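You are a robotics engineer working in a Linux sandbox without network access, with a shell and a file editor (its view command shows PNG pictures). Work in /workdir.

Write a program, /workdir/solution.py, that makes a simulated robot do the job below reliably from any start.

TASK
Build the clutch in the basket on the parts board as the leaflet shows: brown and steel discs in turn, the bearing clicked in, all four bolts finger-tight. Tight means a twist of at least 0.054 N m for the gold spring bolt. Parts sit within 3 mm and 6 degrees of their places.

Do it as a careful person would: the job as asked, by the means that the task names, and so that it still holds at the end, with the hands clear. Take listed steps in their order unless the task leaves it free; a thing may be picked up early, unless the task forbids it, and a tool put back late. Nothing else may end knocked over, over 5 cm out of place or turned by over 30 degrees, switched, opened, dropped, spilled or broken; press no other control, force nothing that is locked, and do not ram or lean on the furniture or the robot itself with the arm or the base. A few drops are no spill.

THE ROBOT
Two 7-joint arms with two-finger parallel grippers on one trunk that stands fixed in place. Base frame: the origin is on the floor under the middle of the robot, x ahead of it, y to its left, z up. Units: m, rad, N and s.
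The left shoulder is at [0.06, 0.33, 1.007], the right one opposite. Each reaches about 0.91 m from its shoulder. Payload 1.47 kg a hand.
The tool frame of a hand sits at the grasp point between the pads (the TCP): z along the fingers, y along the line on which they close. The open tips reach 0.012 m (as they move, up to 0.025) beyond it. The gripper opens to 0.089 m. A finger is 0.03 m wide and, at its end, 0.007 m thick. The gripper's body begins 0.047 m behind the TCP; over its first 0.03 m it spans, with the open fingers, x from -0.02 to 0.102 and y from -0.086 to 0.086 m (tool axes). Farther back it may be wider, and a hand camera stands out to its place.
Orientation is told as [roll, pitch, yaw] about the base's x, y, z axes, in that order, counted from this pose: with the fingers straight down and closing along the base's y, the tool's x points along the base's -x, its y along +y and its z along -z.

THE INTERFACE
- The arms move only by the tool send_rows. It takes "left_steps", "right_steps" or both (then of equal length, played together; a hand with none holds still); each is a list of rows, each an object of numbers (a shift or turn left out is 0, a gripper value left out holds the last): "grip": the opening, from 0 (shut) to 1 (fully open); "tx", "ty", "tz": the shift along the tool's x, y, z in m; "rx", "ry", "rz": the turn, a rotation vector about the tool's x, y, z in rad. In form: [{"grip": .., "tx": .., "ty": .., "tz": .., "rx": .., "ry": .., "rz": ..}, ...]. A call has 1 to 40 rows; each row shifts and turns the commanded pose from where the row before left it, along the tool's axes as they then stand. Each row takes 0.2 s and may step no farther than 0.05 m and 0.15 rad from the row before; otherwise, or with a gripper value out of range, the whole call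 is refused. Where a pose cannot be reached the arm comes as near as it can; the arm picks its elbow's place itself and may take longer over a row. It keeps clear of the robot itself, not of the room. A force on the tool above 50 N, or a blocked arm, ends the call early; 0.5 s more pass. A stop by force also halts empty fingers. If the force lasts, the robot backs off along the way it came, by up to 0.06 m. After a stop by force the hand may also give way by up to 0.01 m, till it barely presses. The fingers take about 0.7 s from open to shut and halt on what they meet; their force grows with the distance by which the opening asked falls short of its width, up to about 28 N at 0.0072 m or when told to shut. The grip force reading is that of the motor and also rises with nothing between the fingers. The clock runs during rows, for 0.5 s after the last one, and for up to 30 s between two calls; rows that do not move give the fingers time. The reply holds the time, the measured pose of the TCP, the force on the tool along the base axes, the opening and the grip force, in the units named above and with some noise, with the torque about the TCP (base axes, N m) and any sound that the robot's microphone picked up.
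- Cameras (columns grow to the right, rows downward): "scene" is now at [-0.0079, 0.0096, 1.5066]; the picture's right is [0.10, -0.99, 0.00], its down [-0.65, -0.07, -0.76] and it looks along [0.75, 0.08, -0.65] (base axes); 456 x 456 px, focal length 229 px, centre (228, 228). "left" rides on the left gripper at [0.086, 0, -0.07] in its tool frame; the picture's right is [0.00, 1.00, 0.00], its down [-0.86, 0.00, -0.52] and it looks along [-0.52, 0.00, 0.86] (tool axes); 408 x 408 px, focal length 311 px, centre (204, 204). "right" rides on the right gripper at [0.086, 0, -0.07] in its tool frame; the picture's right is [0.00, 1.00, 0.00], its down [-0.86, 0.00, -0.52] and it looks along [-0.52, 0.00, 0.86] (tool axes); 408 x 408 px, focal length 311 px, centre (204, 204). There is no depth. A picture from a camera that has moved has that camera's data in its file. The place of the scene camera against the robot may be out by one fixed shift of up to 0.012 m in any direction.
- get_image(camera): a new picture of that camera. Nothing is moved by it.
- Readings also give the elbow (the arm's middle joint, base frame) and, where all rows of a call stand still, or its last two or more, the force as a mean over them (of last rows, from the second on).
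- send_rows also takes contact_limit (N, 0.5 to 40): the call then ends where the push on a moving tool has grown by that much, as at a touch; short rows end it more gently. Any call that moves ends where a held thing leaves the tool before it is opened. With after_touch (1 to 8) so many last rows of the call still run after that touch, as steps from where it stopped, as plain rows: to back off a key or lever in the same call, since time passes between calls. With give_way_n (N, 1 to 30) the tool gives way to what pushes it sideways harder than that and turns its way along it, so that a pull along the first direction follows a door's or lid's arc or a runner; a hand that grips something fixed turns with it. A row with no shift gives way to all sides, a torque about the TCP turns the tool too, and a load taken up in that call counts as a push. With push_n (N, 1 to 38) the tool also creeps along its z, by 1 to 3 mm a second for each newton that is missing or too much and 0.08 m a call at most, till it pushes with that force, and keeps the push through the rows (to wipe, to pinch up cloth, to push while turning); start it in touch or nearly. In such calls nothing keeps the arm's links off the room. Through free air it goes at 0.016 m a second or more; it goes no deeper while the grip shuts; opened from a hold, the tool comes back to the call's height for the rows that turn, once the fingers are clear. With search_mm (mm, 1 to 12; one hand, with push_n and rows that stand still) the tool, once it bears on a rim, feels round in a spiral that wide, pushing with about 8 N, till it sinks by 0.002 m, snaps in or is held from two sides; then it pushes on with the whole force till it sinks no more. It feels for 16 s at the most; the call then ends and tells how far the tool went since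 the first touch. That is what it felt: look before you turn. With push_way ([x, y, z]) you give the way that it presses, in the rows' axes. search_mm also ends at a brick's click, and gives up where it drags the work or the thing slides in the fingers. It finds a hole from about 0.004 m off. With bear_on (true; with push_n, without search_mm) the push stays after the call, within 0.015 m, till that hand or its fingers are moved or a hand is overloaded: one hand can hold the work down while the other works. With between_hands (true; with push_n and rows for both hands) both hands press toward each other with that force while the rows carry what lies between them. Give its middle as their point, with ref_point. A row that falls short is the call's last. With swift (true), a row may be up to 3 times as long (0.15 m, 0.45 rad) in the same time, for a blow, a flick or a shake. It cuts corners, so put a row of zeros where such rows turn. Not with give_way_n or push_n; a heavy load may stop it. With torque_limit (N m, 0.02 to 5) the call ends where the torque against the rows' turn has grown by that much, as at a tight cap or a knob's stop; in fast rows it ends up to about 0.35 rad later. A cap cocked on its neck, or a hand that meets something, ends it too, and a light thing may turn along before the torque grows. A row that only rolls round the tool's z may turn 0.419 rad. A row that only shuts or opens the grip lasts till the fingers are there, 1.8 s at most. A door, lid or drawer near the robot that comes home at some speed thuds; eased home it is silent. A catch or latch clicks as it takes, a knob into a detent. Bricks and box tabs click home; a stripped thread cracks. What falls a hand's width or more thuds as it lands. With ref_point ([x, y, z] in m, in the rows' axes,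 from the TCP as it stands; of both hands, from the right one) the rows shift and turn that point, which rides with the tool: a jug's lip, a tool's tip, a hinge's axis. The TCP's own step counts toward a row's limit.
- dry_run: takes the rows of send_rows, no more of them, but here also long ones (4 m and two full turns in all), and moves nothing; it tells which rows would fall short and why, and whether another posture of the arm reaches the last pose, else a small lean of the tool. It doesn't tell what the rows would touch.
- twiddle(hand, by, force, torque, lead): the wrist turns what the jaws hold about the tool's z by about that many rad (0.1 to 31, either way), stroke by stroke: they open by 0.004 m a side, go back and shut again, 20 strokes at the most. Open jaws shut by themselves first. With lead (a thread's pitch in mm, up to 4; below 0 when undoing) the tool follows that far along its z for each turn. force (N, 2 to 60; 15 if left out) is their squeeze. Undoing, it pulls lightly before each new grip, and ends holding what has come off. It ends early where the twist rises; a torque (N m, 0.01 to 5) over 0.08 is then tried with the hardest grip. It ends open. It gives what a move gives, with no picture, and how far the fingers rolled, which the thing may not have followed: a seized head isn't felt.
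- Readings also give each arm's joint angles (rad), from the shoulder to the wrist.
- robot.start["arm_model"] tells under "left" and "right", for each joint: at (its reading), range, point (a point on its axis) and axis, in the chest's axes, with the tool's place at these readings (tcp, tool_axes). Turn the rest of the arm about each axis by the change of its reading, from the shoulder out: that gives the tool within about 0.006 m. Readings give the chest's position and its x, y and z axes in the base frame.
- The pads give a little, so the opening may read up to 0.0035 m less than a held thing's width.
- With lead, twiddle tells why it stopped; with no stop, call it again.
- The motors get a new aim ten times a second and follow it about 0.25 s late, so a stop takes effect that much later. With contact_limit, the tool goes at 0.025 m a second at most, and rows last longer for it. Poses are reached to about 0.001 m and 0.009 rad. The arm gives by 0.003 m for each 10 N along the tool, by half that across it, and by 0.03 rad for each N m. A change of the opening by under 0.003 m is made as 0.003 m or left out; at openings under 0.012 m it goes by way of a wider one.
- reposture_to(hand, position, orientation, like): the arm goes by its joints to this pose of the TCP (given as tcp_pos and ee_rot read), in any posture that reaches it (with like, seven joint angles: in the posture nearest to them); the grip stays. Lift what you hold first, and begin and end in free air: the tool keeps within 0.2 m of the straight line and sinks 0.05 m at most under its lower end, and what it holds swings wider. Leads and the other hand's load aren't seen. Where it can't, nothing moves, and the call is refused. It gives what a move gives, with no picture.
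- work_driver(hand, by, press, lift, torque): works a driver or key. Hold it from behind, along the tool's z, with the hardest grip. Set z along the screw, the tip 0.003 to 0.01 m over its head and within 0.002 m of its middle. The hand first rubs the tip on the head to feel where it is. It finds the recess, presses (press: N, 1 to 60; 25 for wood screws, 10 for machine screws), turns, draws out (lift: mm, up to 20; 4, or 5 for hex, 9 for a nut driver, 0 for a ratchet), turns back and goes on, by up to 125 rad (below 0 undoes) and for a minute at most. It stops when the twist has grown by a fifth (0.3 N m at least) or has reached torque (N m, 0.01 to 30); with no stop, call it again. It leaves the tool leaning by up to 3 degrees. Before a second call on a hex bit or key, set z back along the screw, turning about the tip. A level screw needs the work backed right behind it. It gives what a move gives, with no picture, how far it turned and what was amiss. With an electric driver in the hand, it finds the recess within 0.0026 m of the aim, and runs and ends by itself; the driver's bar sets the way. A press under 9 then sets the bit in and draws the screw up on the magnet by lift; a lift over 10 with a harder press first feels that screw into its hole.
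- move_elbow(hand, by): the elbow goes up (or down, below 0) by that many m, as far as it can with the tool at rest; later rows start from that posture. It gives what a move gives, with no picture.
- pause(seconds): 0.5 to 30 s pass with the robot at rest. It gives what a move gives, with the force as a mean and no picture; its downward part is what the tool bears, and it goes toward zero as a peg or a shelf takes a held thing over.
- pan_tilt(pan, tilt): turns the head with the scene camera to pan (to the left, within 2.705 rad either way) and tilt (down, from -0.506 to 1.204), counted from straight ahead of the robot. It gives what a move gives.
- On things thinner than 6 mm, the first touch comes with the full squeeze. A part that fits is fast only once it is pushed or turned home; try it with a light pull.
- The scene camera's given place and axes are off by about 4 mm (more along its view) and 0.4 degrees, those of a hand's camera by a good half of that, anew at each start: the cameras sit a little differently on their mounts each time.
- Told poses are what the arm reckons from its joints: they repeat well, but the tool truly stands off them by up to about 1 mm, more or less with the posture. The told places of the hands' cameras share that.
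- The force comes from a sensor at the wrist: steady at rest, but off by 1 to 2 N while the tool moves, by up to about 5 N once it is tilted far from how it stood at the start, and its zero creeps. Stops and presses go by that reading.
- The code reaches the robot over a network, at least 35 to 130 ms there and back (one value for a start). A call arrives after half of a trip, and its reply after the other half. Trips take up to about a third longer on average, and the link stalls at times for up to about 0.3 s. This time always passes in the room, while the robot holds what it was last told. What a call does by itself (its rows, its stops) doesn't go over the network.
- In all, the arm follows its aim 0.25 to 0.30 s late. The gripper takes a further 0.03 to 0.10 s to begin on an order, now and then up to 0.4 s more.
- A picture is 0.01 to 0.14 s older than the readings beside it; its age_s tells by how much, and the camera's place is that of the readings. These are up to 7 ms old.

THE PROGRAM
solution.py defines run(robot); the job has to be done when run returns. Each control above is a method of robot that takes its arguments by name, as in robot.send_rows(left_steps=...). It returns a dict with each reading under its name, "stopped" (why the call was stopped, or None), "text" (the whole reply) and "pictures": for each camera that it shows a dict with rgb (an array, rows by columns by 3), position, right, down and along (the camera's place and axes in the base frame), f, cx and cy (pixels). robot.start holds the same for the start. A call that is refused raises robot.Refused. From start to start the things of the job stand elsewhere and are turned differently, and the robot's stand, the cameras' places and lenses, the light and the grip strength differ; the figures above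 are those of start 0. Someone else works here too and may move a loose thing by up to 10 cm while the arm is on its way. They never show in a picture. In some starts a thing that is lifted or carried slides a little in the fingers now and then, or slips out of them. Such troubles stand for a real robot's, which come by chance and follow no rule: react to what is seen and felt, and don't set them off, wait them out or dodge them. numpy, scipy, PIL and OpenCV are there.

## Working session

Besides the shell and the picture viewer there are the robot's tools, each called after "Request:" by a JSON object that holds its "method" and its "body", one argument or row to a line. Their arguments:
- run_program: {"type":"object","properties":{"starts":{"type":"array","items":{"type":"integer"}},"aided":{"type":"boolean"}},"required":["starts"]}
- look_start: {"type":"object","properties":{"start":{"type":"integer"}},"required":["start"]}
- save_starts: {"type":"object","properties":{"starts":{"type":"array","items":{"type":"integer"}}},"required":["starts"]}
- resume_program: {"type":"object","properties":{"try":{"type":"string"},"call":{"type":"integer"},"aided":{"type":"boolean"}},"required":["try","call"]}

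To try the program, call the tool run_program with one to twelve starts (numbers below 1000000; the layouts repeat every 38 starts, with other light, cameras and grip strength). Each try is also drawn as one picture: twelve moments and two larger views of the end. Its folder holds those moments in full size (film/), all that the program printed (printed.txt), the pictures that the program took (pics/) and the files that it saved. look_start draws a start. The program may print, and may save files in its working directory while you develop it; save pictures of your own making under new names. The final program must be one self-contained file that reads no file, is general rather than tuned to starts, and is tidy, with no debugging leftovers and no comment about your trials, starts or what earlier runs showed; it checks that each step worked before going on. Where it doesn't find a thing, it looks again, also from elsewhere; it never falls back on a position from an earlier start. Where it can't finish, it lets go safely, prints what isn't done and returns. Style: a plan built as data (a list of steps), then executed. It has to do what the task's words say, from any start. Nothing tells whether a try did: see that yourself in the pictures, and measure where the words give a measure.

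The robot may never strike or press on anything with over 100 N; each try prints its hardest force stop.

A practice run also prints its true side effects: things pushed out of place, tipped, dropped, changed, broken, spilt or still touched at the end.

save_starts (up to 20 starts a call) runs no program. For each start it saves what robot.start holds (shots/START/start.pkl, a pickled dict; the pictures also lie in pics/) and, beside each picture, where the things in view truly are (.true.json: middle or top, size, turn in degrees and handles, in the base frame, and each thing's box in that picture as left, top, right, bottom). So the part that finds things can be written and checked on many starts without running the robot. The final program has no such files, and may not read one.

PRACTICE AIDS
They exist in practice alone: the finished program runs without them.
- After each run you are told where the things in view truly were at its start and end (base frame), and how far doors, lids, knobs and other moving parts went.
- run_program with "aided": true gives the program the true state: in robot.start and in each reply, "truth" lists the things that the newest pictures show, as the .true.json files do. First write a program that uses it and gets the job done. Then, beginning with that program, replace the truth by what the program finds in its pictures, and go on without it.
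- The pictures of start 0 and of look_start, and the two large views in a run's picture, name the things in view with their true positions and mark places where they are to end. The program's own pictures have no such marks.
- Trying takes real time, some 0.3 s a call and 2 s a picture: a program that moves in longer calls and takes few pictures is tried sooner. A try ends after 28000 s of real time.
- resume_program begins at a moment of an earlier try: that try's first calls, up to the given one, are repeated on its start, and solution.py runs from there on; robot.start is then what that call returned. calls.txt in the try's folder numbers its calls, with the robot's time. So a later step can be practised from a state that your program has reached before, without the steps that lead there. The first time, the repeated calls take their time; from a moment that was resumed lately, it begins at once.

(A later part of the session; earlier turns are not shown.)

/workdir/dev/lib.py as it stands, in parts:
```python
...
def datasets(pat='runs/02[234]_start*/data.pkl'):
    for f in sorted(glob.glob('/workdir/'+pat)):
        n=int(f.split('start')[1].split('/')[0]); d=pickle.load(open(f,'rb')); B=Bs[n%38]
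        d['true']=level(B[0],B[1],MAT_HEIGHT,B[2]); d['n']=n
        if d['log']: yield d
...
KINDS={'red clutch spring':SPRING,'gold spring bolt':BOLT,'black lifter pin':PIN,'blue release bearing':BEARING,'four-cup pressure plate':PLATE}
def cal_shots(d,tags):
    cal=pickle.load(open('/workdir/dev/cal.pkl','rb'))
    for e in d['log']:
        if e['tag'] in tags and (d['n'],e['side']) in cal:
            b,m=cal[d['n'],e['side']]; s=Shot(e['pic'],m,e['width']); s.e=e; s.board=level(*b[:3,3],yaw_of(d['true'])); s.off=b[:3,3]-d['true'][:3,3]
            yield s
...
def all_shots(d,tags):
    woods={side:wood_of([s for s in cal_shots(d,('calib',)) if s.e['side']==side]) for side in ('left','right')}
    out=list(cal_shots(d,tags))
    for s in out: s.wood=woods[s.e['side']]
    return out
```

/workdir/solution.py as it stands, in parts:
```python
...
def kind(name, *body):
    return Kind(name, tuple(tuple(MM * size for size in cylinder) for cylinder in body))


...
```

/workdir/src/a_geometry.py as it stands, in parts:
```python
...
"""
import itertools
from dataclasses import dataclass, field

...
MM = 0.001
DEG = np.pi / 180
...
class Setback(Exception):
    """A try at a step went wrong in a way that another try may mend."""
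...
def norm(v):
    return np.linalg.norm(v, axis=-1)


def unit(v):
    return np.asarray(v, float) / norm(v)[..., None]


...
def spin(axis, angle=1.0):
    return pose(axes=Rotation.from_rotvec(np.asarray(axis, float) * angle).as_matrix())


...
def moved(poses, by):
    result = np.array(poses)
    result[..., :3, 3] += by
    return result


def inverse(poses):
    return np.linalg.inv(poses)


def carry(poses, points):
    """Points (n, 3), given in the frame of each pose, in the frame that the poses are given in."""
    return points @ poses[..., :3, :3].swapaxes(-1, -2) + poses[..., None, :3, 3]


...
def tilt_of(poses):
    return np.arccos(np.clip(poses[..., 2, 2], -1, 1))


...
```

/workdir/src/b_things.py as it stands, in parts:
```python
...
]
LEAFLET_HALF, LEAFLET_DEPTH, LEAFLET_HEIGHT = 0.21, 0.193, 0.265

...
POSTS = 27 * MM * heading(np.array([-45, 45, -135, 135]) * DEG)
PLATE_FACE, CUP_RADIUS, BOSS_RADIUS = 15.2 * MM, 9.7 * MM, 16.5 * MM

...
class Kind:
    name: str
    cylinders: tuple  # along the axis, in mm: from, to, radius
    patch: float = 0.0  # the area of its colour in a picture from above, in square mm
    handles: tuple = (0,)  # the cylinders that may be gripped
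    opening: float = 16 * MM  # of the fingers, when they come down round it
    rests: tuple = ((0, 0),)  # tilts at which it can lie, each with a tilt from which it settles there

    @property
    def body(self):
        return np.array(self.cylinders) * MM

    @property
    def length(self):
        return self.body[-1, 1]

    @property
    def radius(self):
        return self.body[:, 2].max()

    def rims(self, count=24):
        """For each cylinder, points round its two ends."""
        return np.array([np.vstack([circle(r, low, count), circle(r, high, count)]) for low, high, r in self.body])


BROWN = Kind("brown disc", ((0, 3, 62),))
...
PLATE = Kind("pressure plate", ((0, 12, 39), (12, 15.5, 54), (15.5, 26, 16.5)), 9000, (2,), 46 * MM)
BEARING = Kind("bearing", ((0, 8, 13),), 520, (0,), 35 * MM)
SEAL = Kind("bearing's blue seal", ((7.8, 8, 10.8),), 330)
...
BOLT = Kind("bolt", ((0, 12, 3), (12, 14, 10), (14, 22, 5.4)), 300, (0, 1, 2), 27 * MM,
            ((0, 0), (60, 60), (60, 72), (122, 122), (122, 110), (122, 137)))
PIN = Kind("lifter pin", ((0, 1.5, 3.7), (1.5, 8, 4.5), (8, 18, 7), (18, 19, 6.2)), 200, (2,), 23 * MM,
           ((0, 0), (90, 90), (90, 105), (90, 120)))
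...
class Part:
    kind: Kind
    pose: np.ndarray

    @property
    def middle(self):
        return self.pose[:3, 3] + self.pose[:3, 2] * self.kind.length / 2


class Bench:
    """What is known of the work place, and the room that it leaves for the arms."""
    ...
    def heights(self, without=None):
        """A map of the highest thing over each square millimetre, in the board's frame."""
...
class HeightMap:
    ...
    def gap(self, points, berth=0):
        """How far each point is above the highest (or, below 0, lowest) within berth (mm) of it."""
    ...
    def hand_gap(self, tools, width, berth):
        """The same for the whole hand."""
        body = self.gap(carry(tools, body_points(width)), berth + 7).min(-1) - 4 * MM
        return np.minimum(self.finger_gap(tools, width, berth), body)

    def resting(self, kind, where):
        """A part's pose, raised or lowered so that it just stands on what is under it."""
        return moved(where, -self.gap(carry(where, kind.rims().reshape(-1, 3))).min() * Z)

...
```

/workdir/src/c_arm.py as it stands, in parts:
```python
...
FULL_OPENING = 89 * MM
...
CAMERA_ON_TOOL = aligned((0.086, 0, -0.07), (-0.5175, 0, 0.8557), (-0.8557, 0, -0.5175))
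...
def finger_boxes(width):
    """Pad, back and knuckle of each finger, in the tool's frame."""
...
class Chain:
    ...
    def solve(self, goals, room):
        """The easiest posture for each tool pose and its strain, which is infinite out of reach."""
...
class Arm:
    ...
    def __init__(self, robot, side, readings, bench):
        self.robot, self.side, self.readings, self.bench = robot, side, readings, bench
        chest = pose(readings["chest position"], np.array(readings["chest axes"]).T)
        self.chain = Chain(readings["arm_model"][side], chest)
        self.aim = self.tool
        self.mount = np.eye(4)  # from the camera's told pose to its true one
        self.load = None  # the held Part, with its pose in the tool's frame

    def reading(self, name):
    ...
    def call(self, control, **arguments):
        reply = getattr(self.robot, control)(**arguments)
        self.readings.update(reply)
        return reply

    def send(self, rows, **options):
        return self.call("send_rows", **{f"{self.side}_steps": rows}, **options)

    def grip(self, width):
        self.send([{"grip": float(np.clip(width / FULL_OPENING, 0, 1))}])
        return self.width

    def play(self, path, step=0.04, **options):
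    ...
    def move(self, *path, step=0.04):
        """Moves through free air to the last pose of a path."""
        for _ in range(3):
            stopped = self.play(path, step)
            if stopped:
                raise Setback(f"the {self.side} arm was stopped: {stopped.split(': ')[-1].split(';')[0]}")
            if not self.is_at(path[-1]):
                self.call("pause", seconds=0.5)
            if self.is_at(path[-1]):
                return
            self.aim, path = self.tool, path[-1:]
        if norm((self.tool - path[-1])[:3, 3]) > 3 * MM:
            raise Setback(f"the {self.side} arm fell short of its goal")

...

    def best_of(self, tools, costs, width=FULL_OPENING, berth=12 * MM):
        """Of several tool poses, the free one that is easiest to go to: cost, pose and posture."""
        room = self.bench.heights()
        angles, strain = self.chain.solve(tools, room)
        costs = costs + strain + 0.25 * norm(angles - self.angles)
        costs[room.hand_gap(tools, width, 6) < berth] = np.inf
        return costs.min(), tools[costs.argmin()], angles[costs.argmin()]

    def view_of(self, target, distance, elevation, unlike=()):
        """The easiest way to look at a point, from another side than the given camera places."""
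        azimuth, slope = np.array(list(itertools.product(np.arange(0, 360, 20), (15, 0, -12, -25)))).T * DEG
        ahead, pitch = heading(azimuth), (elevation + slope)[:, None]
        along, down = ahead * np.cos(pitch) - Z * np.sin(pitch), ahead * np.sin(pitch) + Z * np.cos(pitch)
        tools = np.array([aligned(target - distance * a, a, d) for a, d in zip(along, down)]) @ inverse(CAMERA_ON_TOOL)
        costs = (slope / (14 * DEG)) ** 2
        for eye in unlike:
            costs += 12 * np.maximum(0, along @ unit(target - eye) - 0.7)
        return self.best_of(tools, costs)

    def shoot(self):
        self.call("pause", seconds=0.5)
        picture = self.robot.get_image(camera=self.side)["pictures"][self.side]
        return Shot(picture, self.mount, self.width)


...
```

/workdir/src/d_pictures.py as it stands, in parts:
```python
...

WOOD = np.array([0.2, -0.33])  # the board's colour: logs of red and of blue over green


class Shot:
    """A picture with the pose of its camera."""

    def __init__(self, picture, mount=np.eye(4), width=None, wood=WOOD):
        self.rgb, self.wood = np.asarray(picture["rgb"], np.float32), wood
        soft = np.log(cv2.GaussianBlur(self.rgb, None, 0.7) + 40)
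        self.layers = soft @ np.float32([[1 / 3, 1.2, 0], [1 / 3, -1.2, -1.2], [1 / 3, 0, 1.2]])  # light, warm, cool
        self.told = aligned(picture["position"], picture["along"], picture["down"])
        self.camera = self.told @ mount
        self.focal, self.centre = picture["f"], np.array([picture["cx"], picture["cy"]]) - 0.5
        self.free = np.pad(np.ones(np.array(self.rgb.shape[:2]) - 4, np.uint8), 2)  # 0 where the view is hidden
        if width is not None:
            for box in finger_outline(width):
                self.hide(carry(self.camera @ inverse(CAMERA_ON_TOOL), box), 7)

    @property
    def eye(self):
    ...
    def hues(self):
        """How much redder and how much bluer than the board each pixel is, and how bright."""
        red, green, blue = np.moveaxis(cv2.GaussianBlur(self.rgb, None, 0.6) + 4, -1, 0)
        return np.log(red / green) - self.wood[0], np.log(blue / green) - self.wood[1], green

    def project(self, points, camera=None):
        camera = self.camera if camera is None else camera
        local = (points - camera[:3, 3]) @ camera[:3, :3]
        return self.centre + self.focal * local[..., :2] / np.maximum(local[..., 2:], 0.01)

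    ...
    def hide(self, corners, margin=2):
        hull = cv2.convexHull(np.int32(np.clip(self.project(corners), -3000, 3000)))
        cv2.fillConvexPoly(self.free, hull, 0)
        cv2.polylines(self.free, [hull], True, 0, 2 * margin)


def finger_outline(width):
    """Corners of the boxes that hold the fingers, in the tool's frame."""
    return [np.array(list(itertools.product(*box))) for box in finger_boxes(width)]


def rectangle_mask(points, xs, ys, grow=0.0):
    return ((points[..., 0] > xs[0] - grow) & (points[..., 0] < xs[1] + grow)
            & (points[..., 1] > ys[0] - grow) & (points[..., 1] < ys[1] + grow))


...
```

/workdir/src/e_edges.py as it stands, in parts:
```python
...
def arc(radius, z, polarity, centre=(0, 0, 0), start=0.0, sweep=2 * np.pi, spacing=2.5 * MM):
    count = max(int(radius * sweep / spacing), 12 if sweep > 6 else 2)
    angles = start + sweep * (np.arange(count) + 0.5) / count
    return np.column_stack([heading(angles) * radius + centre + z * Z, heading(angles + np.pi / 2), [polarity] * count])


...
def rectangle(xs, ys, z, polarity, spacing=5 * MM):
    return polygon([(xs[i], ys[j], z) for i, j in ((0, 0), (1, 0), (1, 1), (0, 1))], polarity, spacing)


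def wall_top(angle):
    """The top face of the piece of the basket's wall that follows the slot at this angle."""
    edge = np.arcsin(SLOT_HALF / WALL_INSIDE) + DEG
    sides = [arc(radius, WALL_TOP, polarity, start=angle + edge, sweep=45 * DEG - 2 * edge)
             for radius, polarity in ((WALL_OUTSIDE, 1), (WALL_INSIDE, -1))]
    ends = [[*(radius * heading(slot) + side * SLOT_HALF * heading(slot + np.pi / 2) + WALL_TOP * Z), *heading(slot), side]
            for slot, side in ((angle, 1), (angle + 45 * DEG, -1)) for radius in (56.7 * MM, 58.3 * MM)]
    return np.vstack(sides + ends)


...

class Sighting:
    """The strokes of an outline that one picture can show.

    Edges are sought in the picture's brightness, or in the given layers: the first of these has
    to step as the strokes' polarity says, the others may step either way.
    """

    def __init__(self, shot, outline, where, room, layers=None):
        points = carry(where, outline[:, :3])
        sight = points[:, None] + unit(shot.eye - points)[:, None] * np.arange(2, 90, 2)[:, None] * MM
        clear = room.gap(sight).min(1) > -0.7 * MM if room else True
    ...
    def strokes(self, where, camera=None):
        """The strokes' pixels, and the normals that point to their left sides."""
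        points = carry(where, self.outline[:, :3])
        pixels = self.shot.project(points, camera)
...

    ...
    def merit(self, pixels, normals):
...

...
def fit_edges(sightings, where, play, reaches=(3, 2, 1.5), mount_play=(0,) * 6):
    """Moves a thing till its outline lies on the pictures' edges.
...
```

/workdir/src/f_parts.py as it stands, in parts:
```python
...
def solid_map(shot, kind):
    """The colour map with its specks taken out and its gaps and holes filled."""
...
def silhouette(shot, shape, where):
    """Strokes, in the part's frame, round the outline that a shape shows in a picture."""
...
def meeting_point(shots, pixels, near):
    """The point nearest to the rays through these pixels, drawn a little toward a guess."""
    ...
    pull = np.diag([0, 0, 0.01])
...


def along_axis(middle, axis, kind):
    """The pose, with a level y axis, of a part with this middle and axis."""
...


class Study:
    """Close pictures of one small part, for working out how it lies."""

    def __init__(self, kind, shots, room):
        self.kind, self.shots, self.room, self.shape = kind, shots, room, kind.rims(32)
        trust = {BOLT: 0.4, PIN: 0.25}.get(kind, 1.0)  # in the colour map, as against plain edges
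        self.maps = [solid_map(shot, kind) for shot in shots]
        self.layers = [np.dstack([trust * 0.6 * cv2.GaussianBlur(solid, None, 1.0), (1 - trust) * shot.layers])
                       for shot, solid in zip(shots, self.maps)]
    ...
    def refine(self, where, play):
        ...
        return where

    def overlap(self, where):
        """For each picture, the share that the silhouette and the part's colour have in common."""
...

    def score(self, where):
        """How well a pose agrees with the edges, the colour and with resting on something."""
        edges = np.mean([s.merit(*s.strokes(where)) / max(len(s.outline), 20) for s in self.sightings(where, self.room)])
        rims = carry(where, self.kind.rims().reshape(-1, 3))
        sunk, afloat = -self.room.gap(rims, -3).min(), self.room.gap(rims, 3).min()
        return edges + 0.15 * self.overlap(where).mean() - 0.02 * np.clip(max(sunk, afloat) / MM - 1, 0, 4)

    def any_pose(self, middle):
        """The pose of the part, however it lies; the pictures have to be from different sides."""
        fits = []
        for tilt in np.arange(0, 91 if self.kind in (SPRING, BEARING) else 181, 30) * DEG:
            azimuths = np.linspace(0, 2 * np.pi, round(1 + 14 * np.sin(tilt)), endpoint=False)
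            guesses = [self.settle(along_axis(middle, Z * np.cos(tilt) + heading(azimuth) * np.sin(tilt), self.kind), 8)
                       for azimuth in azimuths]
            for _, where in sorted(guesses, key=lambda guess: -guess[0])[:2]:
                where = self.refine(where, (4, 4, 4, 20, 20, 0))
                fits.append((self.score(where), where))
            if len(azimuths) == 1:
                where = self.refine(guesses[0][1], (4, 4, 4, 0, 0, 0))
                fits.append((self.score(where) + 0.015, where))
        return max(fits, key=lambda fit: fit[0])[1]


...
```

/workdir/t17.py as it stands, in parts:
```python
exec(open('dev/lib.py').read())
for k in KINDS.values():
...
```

```bash
cd /workdir && python3 - <<'EOF'
s=open('src/c_arm.py').read()
s=s.replace('''        self.load = None  # the held Part, with its pose in the tool's frame
''','''        self.wood = WOOD  # the board's colour in this camera
        self.load = None  # the held Part, with its pose in the tool's frame
        self.heard = []  # the texts of the replies that told of a sound
''')
s=s.replace('''        self.readings.update(reply)
        return reply
''','''        self.readings.update(reply)
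        if "heard:" in reply["text"]:
            self.heard.append(reply["text"].split("heard:")[1].splitlines()[0])
        if "held thing left" in (reply["stopped"] or ""):
            self.load = None
        return reply

    def halted(self, reason):
        return Setback(f"the {self.side} arm was stopped: {reason.split(': ')[-1].split(';')[0]}")
''')
s=s.replace('''raise Setback(f"the {self.side} arm was stopped: {stopped.split(': ')[-1].split(';')[0]}")''','raise self.halted(stopped)')
s=s.replace('''    def best_of(self, tools, costs, width=FULL_OPENING, berth=12 * MM):
        """Of several tool poses, the free one that is easiest to go to: cost, pose and posture."""
        room = self.bench.heights()
        angles, strain = self.chain.solve(tools, room)
        costs = costs + strain + 0.25 * norm(angles - self.angles)
        costs[room.hand_gap(tools, width, 6) < berth] = np.inf
''','''    def best_of(self, tools, costs, checked=True):
        """Of several tool poses, the free one that is easiest to go to: cost, pose and posture."""
        room = self.bench.heights()
        angles, strain = self.chain.solve(tools, room)
        costs = costs + strain + 0.25 * norm(angles - self.angles)
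        if checked:
            costs[room.hand_gap(tools, FULL_OPENING, 6) < 12 * MM] = np.inf
''')
s=s.replace('''        for eye in unlike:
''','''        sight = target - 6 * MM * Z - along[:, None] * np.arange(25, 150, 3)[:, None] * MM
        costs += 6 * (self.bench.heights().gap(sight, 4).min(1) < 0)
        for eye in unlike:
''')
s=s.replace('''        return Shot(picture, self.mount, self.width)
''','''        return Shot(picture, self)
''')
open('src/c_arm.py','w').write(s)

s=open('src/d_pictures.py').read()
s=s.replace('''WOOD = np.array([0.2, -0.33])  # the board's colour: logs of red and of blue over green


''','')
s=s.replace('''    """A picture with the pose of its camera."""

    def __init__(self, picture, mount=np.eye(4), width=None, wood=WOOD):
        self.rgb, self.wood = np.asarray(picture["rgb"], np.float32), wood
''','''    """A picture with the pose of its camera, which rides on an arm or on the head."""

    def __init__(self, picture, arm=None):
        self.rgb, self.arm = np.asarray(picture["rgb"], np.float32), arm
''')
s=s.replace('''        self.camera = self.told @ mount
''','')
s=s.replace('''        if width is not None:
            for box in finger_outline(width):
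                self.hide(carry(self.camera @ inverse(CAMERA_ON_TOOL), box), 7)

''','''        for box in finger_boxes(arm.width) if arm else ():
            self.hide(carry(self.camera @ inverse(CAMERA_ON_TOOL), np.array(list(itertools.product(*box)))), 7)

    @property
    def camera(self):
        return self.told @ self.arm.mount if self.arm else self.told

''')
s=s.replace("self.wood[0]","self.arm.wood[0]").replace("self.wood[1]","self.arm.wood[1]")
i=s.index('def finger_outline'); j=s.index('def rectangle_mask')
s=s[:i]+s[j:]
s=s.replace('''        cv2.polylines(self.free, [hull], True, 0, 2 * margin)
''','''        cv2.polylines(self.free, [hull], True, 0, 2 * margin)

    def without(self, part):
        """The same picture with a part blanked out."""
        other = copy.copy(self)
        other.free = self.free.copy()
        for rims in carry(part.pose, part.kind.rims()):
            other.hide(rims, 3)
        return other
''')
open('src/d_pictures.py','w').write(s)
s=open('src/a_geometry.py').read()
s=s.replace("import itertools\n","import copy\nimport itertools\n")
open('src/a_geometry.py','w').write(s)
s=open('src/b_things.py').read()
s=s.replace('''LEAFLET_HALF, LEAF''','''WOOD = np.array([0.2, -0.33])  # the board's colour: logs of red and of blue over green
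LEAFLET_HALF, LEAF''')
s=s.replace('''PLATE_FACE, CUP''','''DISC_INSIDE, DISC_OUTSIDE, TAB_HALF = 45.8 * MM, 54.4 * MM, 7 * MM
PLATE_FACE, CUP''')
s=s.replace('''    rests: tuple = ((0, 0),)  # tilts at which it can lie, each with a tilt from which it settles there
''','''    rests: tuple = ((0, 0),)  # tilts at which it can lie, each with a tilt from which it settles there
''')
s=s.replace('''    pose: np.ndarray

''','''    pose: np.ndarray
    shots: list = field(default_factory=list)  # close pictures of it as it lies now

''')
open('src/b_things.py','w').write(s)

s=open('src/e_edges.py').read()
s=s.replace('''

class Sighting:''','''

def disc_outline(kind, face):
    """The edges of a disc's face at this height; a brown disc's tabs lie along and across its axes."""
    rings = [arc(DISC_OUTSIDE, face, 0), arc(DISC_INSIDE, face, 0)]
    tab = rectangle((DISC_OUTSIDE + MM, kind.radius), (-TAB_HALF, TAB_HALF), face, 0, 1.5 * MM)
    tab = tab[tab[:, 0] > DISC_OUTSIDE + 1.5 * MM]
    return np.vstack(rings + [placed(tab, spin(Z, angle)) for angle in np.arange(8) * 45 * DEG if kind is BROWN])


class Sighting:''',1)
s=s.replace('''def wall_top(''','''def placed(outline, where):
    return np.column_stack([carry(where, outline[:, :3]), outline[:, 3:6] @ where[:3, :3].T, outline[:, 6]])


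def wall_top(''',1)
open('src/e_edges.py','w').write(s)

s=open('src/f_parts.py').read()
s=s.replace('''        return max(fits, key=lambda fit: fit[0])[1]
''','''        return self.at_rest(max(fits, key=lambda fit: fit[0])[1])

    def at_rest(self, where):
        """A pose set straight, where it nearly stands or lies and there is nothing to lean on."""
        tilt, middle = tilt_of(where), Part(self.kind, where).middle
        straight = np.round(tilt / (90 * DEG)) * 90 * DEG
        lying = 0 < straight < np.pi
        if abs(tilt - straight) > (7 if lying else 16) * DEG or (lying and self.kind in (BOLT, BEARING)):
            return where
        axis = Z * np.cos(straight) + unit(where[:3, 2] * (1, 1, 0) + 1e-9 * X) * np.sin(straight)
        rested = self.room.resting(self.kind, along_axis(middle, axis, self.kind))
        rims = carry(rested, self.kind.rims().reshape(-1, 3))
        upper = rims[rims[:, 2] > rims[:, 2].min() + 5 * MM]
        if abs(Part(self.kind, rested).middle - middle)[2] > 4 * MM or (self.kind is BOLT and self.room.gap(upper, 2).min() < 3.5 * MM):
            return where
        return self.refine(rested, (0.4, 3, 3, 5, 0, 0) if lying else (3, 3, 0.4, 0, 0, 0))

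    def agrees(self, where):
        return self.overlap(where).min() > 0.4 and self.score(where) > 0.3
''')
open('src/f_parts.py','w').write(s)

s=open('dev/lib.py').read()
s=s.replace("s=Shot(e['pic'],m,e['width']);","s=Shot(e['pic'],Fake(m,e['width']));").replace("s.wood=woods","s.arm.wood=woods")
s=s.replace("def cal_shots","class Fake:\n    def __init__(s,mount,width,wood=WOOD,side='left'): s.mount,s.width,s.wood,s.side=mount,width,wood,side\ndef cal_shots")
open('dev/lib.py','w').write(s)
EOF
cat > t7.py <<'EOF'
exec(open('dev/lib.py').read())
rng=np.random.default_rng(0)
R={}
for d in datasets():
    S=all_shots(d,('close',))
    for a,b in zip(S[::2],S[1::2]):
        t=a.e['target']; k=KINDS[t['name']]
        if k is PLATE or (len(sys.argv)>1 and k.name not in sys.argv[1:]): continue
        room=Bench(a.board).heights(); c=np.array(t['centre'])+a.off
        t0=time.process_time()
        g=c+rng.normal(0,0.002,3)
        P=Study(k,[a,b],room)
        w=P.any_pose(g); part=Part(k,w)
        tilt=tilt_of(w)/DEG; ov=P.overlap(w); sc=P.score(w)
        err=(part.middle-c)*1e3
        R.setdefault(k.name,[]).append([*err,tilt if t['tilt']==0 else 0,min(ov),sc])
        if t['tilt']!=0 or tilt>3 or norm(err)>1.7 or min(ov)<0.55:
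            print(d['n'],a.e['side'][0]+b.e['side'][0],k.name,'true',t['tilt'],t['yaw'],'fit tilt %.0f az %.0f'%(tilt,np.degrees(np.arctan2(w[1,2],w[0,2]))),np.round(err,1),np.round(ov,2),'sc %.2f'%sc,'%.1fs'%(time.process_time()-t0))
for k,v in R.items(): v=np.array(v); print(k,len(v),'med',np.median(v,0).round(2),'mad',(1.48*np.median(abs(v-np.median(v,0)),0)).round(2),'min',v.min(0)[-2:])
EOF
python3 t7.py
```

```text
12 rr spring true 90 90.0 fit tilt 95 az -178 [1.8 0.6 1. ] [0.84 0.82] sc 0.54 0.7s
12 rr bolt true 180 -123.0 fit tilt 180 az 0 [-0.5 -0.5  0.2] [0.92 0.86] sc 0.63 1.0s
12 rr bearing true 0 -47.0 fit tilt 17 az 86 [-0.2  0.4  3.6] [0.84 0.93] sc 0.57 0.6s
17 ll bolt true 133 105.0 fit tilt 131 az -110 [0.8 0.4 1.7] [0.92 0.79] sc 0.56 0.9s
17 ll bearing true 0 84.0 fit tilt 17 az -8 [ 0.8 -0.3  5.3] [0.93 0.82] sc 0.55 0.6s
17 ll spring true 90 -92.0 fit tilt 90 az -1 [ 0.7  0.1 -0.1] [0.84 0.91] sc 0.56 0.7s
17 ll lifter pin true 90 -178.0 fit tilt 90 az -87 [0.6 0.  0.4] [0.74 0.73] sc 0.50 1.0s
48 ll spring true 90 -41.0 fit tilt 90 az -129 [ 0.8  0.5 -0.6] [0.82 0.79] sc 0.44 0.7s
51 ll bolt true 122 157.0 fit tilt 126 az 111 [ 0.6 -1.1  0.2] [0.75 0.79] sc 0.45 1.0s
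51 ll spring true 0 -151.0 fit tilt 7 az 69 [0.8 0.7 1.5] [0.95 0.81] sc 0.58 0.7s
51 rr bearing true 47 36.0 fit tilt 46 az -180 [-0.5 -0.2  1.6] [0.75 0.77] sc 0.50 0.6s
54 rr bearing true 49 -118.0 fit tilt 19 az -78 [ 0.8 -0.7  0.9] [0.85 0.91] sc 0.58 0.7s
54 rr lifter pin true 180 24.0 fit tilt 180 az 0 [-0.1  0.   1. ] [0.68 0.73] sc 0.59 1.0s
65 rr spring true 90 0.0 fit tilt 90 az 90 [ 0.5  0.9 -0.1] [0.87 0.88] sc 0.58 0.7s
70 ll spring true 90 -91.0 fit tilt 86 az 179 [ 1.7 -1.  -0.4] [0.82 0.85] sc 0.54 0.7s
70 ll bolt true 180 -160.0 fit tilt 180 az 0 [ 0.7 -0.4  0.2] [0.91 0.84] sc 0.59 1.0s
70 rr bearing true 0 49.0 fit tilt 19 az -130 [ 0.8 -0.5  3.9] [0.86 0.86] sc 0.50 0.6s
70 rr bolt true 180 -174.0 fit tilt 180 az 0 [ 0.2 -0.   0.7] [0.78 0.82] sc 0.58 1.0s
70 rr lifter pin true 90 1.0 fit tilt 90 az -91 [0.5 0.2 0.5] [0.71 0.84] sc 0.51 1.0s
72 rr bolt true 12 -33.0 fit tilt 14 az -118 [-0.4  0.6  1.2] [0.89 0.92] sc 0.59 1.0s
72 rr bearing true 0 104.0 fit tilt 20 az 89 [0.1 0.8 3.8] [0.9  0.88] sc 0.57 0.6s
72 rr spring true 0 -1.0 fit tilt 60 az -28 [-3.1  5.1  3.6] [0. 0.] sc 0.01 0.7s
72 rr lifter pin true 90 117.0 fit tilt 90 az -153 [-0.4  0.6  0.4] [0.64 0.73] sc 0.48 1.0s
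bolt 40 med [0.11 0.07 0.4  0.   0.86 0.61] mad [0.29 0.42 0.18 0.   0.04 0.04] min [0.632  0.4474]
spring 40 med [ 0.18  0.3  -0.2   0.    0.86  0.59] mad [0.48 0.35 0.46 0.   0.03 0.03] min [0.0005 0.0103]
lifter pin 10 med [-0.09  0.3   0.48  0.    0.69  0.53] mad [0.3  0.45 0.19 0.   0.05 0.04] min [0.5783 0.475 ]
bearing 9 med [ 0.33 -0.17  1.57  0.    0.84  0.55] mad [0.69 0.81 1.67 0.   0.02 0.04] min [0.7452 0.4925]
```

```bash
cd /workdir && python3 - <<'EOF'
s=open('src/f_parts.py').read()
i=s.index('class Study:'); j=s.index('    def score(self, where):')
s=s[:i]+'''class Patch:
    """The colour of one kind of part in one picture."""

    def __init__(self, shot, kind):
        self.shot, self.kind, self.shape, self.solid = shot, kind, kind.rims(32), solid_map(shot, kind)
        trust = {BOLT: 0.4, PIN: 0.25, BEARING: 0.4}.get(kind, 1.0)  # in the colour, as against plain edges
        self.layers = np.dstack([trust * 0.6 * cv2.GaussianBlur(self.solid, None, 1.0), (1 - trust) * shot.layers])

    def in_view(self, where):
        return self.kind is not SEAL or unit(self.shot.eye - where[:3, 3]) @ where[:3, 2] > 0.3

    def sighting(self, where, room):
        return Sighting(self.shot, silhouette(self.shot, self.shape, where), where, room, self.layers)

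    def overlap(self, where):
        """The share that the part's silhouette and its colour have in common."""
        drawn = np.zeros(self.solid.shape, np.uint8)
        for rims in self.shot.project(carry(where, self.shape)):
            cv2.fillConvexPoly(drawn, cv2.convexHull(np.int32(np.round(rims.clip(-999, 999)))), 1)
        near = cv2.dilate(drawn, np.ones((11, 11))) * self.shot.free
        return (self.solid * drawn * near).sum() / ((np.maximum(self.solid, drawn) * near).sum() + 1)


class Study:
    """Close pictures of one small part, for working out how it lies."""

    def __init__(self, kind, shots, room):
        self.kind, self.shots, self.room = kind, shots, room
        self.patches = [Patch(shot, kind) for shot in shots] + [Patch(shot, SEAL) for shot in shots if kind is BEARING]

    def sightings(self, where):
        return [patch.sighting(where, self.room) for patch in self.patches if patch.in_view(where)]

    def overlap(self, where):
        return np.array([patch.overlap(where) for patch in self.patches if patch.in_view(where)])

    def settle(self, where, reach):
        """Shifts a pose so that its silhouette fits best in each picture; also gives a score."""
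        offsets = np.array(list(itertools.product(range(-reach, reach + 1), repeat=2)))[:, None]
        middle, score, spots = Part(self.kind, where).middle, 0.0, []
        for shot in self.shots:
            sightings = [patch.sighting(where, None) for patch in self.patches if patch.shot is shot and patch.in_view(where)]
            merits = np.mean([sighting.merit(pixels + offsets, normals) / max(len(pixels), 20)
                              for sighting in sightings for pixels, normals in [sighting.strokes(where)]], 0)
            spots.append(shot.project(middle) + offsets[merits.argmax(), 0])
            score += merits.max()
        return score, moved(where, meeting_point(self.shots, spots, middle) - middle)

    def refine(self, where, play):
        for reaches in (3, 2), (2, 1.5):
            where = fit_edges(self.sightings(where), where, play, reaches)[0]
        return where

'''+s[j:]
s=s.replace("for s in self.sightings(where, self.room)])","for s in self.sightings(where)])")
open('src/f_parts.py','w').write(s)
EOF
sed -i 's/room=Bench(a.board).heights()/room=Bench(a.board,a.board@shift(0.22)).heights()/' t7.py; python3 t7.py bearing spring
```

```text
12 rr spring true 90 90.0 fit tilt 80 az -180 [0.6 0.1 1. ] [0.91 0.86] sc 0.59 0.7s
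17 ll bearing true 0 84.0 fit tilt 0 az 0 [ 0.6 -0.4  2.3] [0.85 0.83 0.89 0.87] sc 0.52 0.8s
17 ll spring true 90 -92.0 fit tilt 90 az -1 [ 0.7  0.1 -0.1] [0.84 0.91] sc 0.56 0.7s
48 ll spring true 90 -41.0 fit tilt 90 az -129 [ 0.8  0.5 -0.6] [0.82 0.79] sc 0.44 0.6s
51 ll spring true 0 -151.0 fit tilt 7 az 68 [0.8 0.7 1.5] [0.95 0.81] sc 0.58 0.7s
51 rr bearing true 47 36.0 fit tilt 48 az -178 [-0.1  0.4  0.5] [0.74 0.73 0.92] sc 0.55 0.8s
54 ll spring true 0 43.0 fit tilt 0 az 0 [-0.   0.1  2.5] [0.87 0.85] sc 0.56 0.7s
54 rr bearing true 49 -118.0 fit tilt 51 az -91 [0.1 0.1 0.4] [0.9  0.89 0.95 0.96] sc 0.64 0.9s
65 rr spring true 90 0.0 fit tilt 90 az -91 [ 0.5  0.9 -0.1] [0.88 0.88] sc 0.58 0.7s
70 ll spring true 90 -91.0 fit tilt 90 az 178 [ 1.9 -1.2 -0.2] [0.81 0.84] sc 0.49 0.7s
72 rr spring true 0 -1.0 fit tilt 60 az 83 [-1.1  0.1  0.7] [0. 0.] sc 0.01 0.7s
spring 40 med [ 0.18  0.23 -0.19  0.    0.86  0.59] mad [0.47 0.29 0.45 0.   0.03 0.03] min [0.     0.0076]
bearing 9 med [0.1  0.07 0.62 0.   0.8  0.61] mad [0.52 0.18 0.27 0.   0.07 0.05] min [0.7038 0.5173]
```

```bash
cd /workdir && python3 - <<'EOF'
s=open('src/b_things.py').read()
s=s.replace("kind.rims().reshape(-1, 3))).min() * Z)","kind.rims().reshape(-1, 3)), -3).min() * Z)")
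open('src/b_things.py','w').write(s)
s=open('src/f_parts.py').read()
s=s.replace("(7 if lying else 16) * DEG","(13 if lying else 16) * DEG").replace("[2] > 4 * MM or","[2] > 5 * MM or")
open('src/f_parts.py','w').write(s)
EOF
python3 t7.py spring bolt | grep -v "true 180"
```

```text
12 rr spring true 90 90.0 fit tilt 90 az 180 [ 0.9  0.3 -0.6] [0.87 0.85] sc 0.54 0.6s
17 ll bolt true 133 105.0 fit tilt 131 az -114 [0.8 0.2 1.2] [0.91 0.79] sc 0.56 0.9s
17 ll spring true 90 -92.0 fit tilt 90 az -1 [ 0.7  0.1 -0.1] [0.84 0.91] sc 0.56 0.7s
48 ll spring true 90 -41.0 fit tilt 90 az -129 [ 0.8  0.5 -0.6] [0.82 0.78] sc 0.44 0.7s
51 ll bolt true 122 157.0 fit tilt 118 az 106 [-0.1 -0.8 -0.9] [0.8  0.73] sc 0.46 1.0s
65 rr spring true 90 0.0 fit tilt 90 az -90 [ 0.5  0.9 -0.1] [0.87 0.88] sc 0.58 0.6s
70 ll spring true 90 -91.0 fit tilt 90 az -2 [ 1.9 -1.2 -0.2] [0.81 0.83] sc 0.50 0.7s
72 rr bolt true 12 -33.0 fit tilt 14 az -117 [-0.4  0.6  1.2] [0.89 0.92] sc 0.59 0.9s
72 rr spring true 0 -1.0 fit tilt 60 az 138 [-1.  -0.1 -1.1] [0. 0.] sc -0.01 0.6s
bolt 40 med [0.09 0.07 0.41 0.   0.86 0.61] mad [0.28 0.38 0.17 0.   0.04 0.04] min [0.632  0.4616]
spring 40 med [ 0.18  0.25 -0.25  0.    0.86  0.58] mad [0.46 0.37 0.36 0.   0.03 0.04] min [ 0.     -0.0095]
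```

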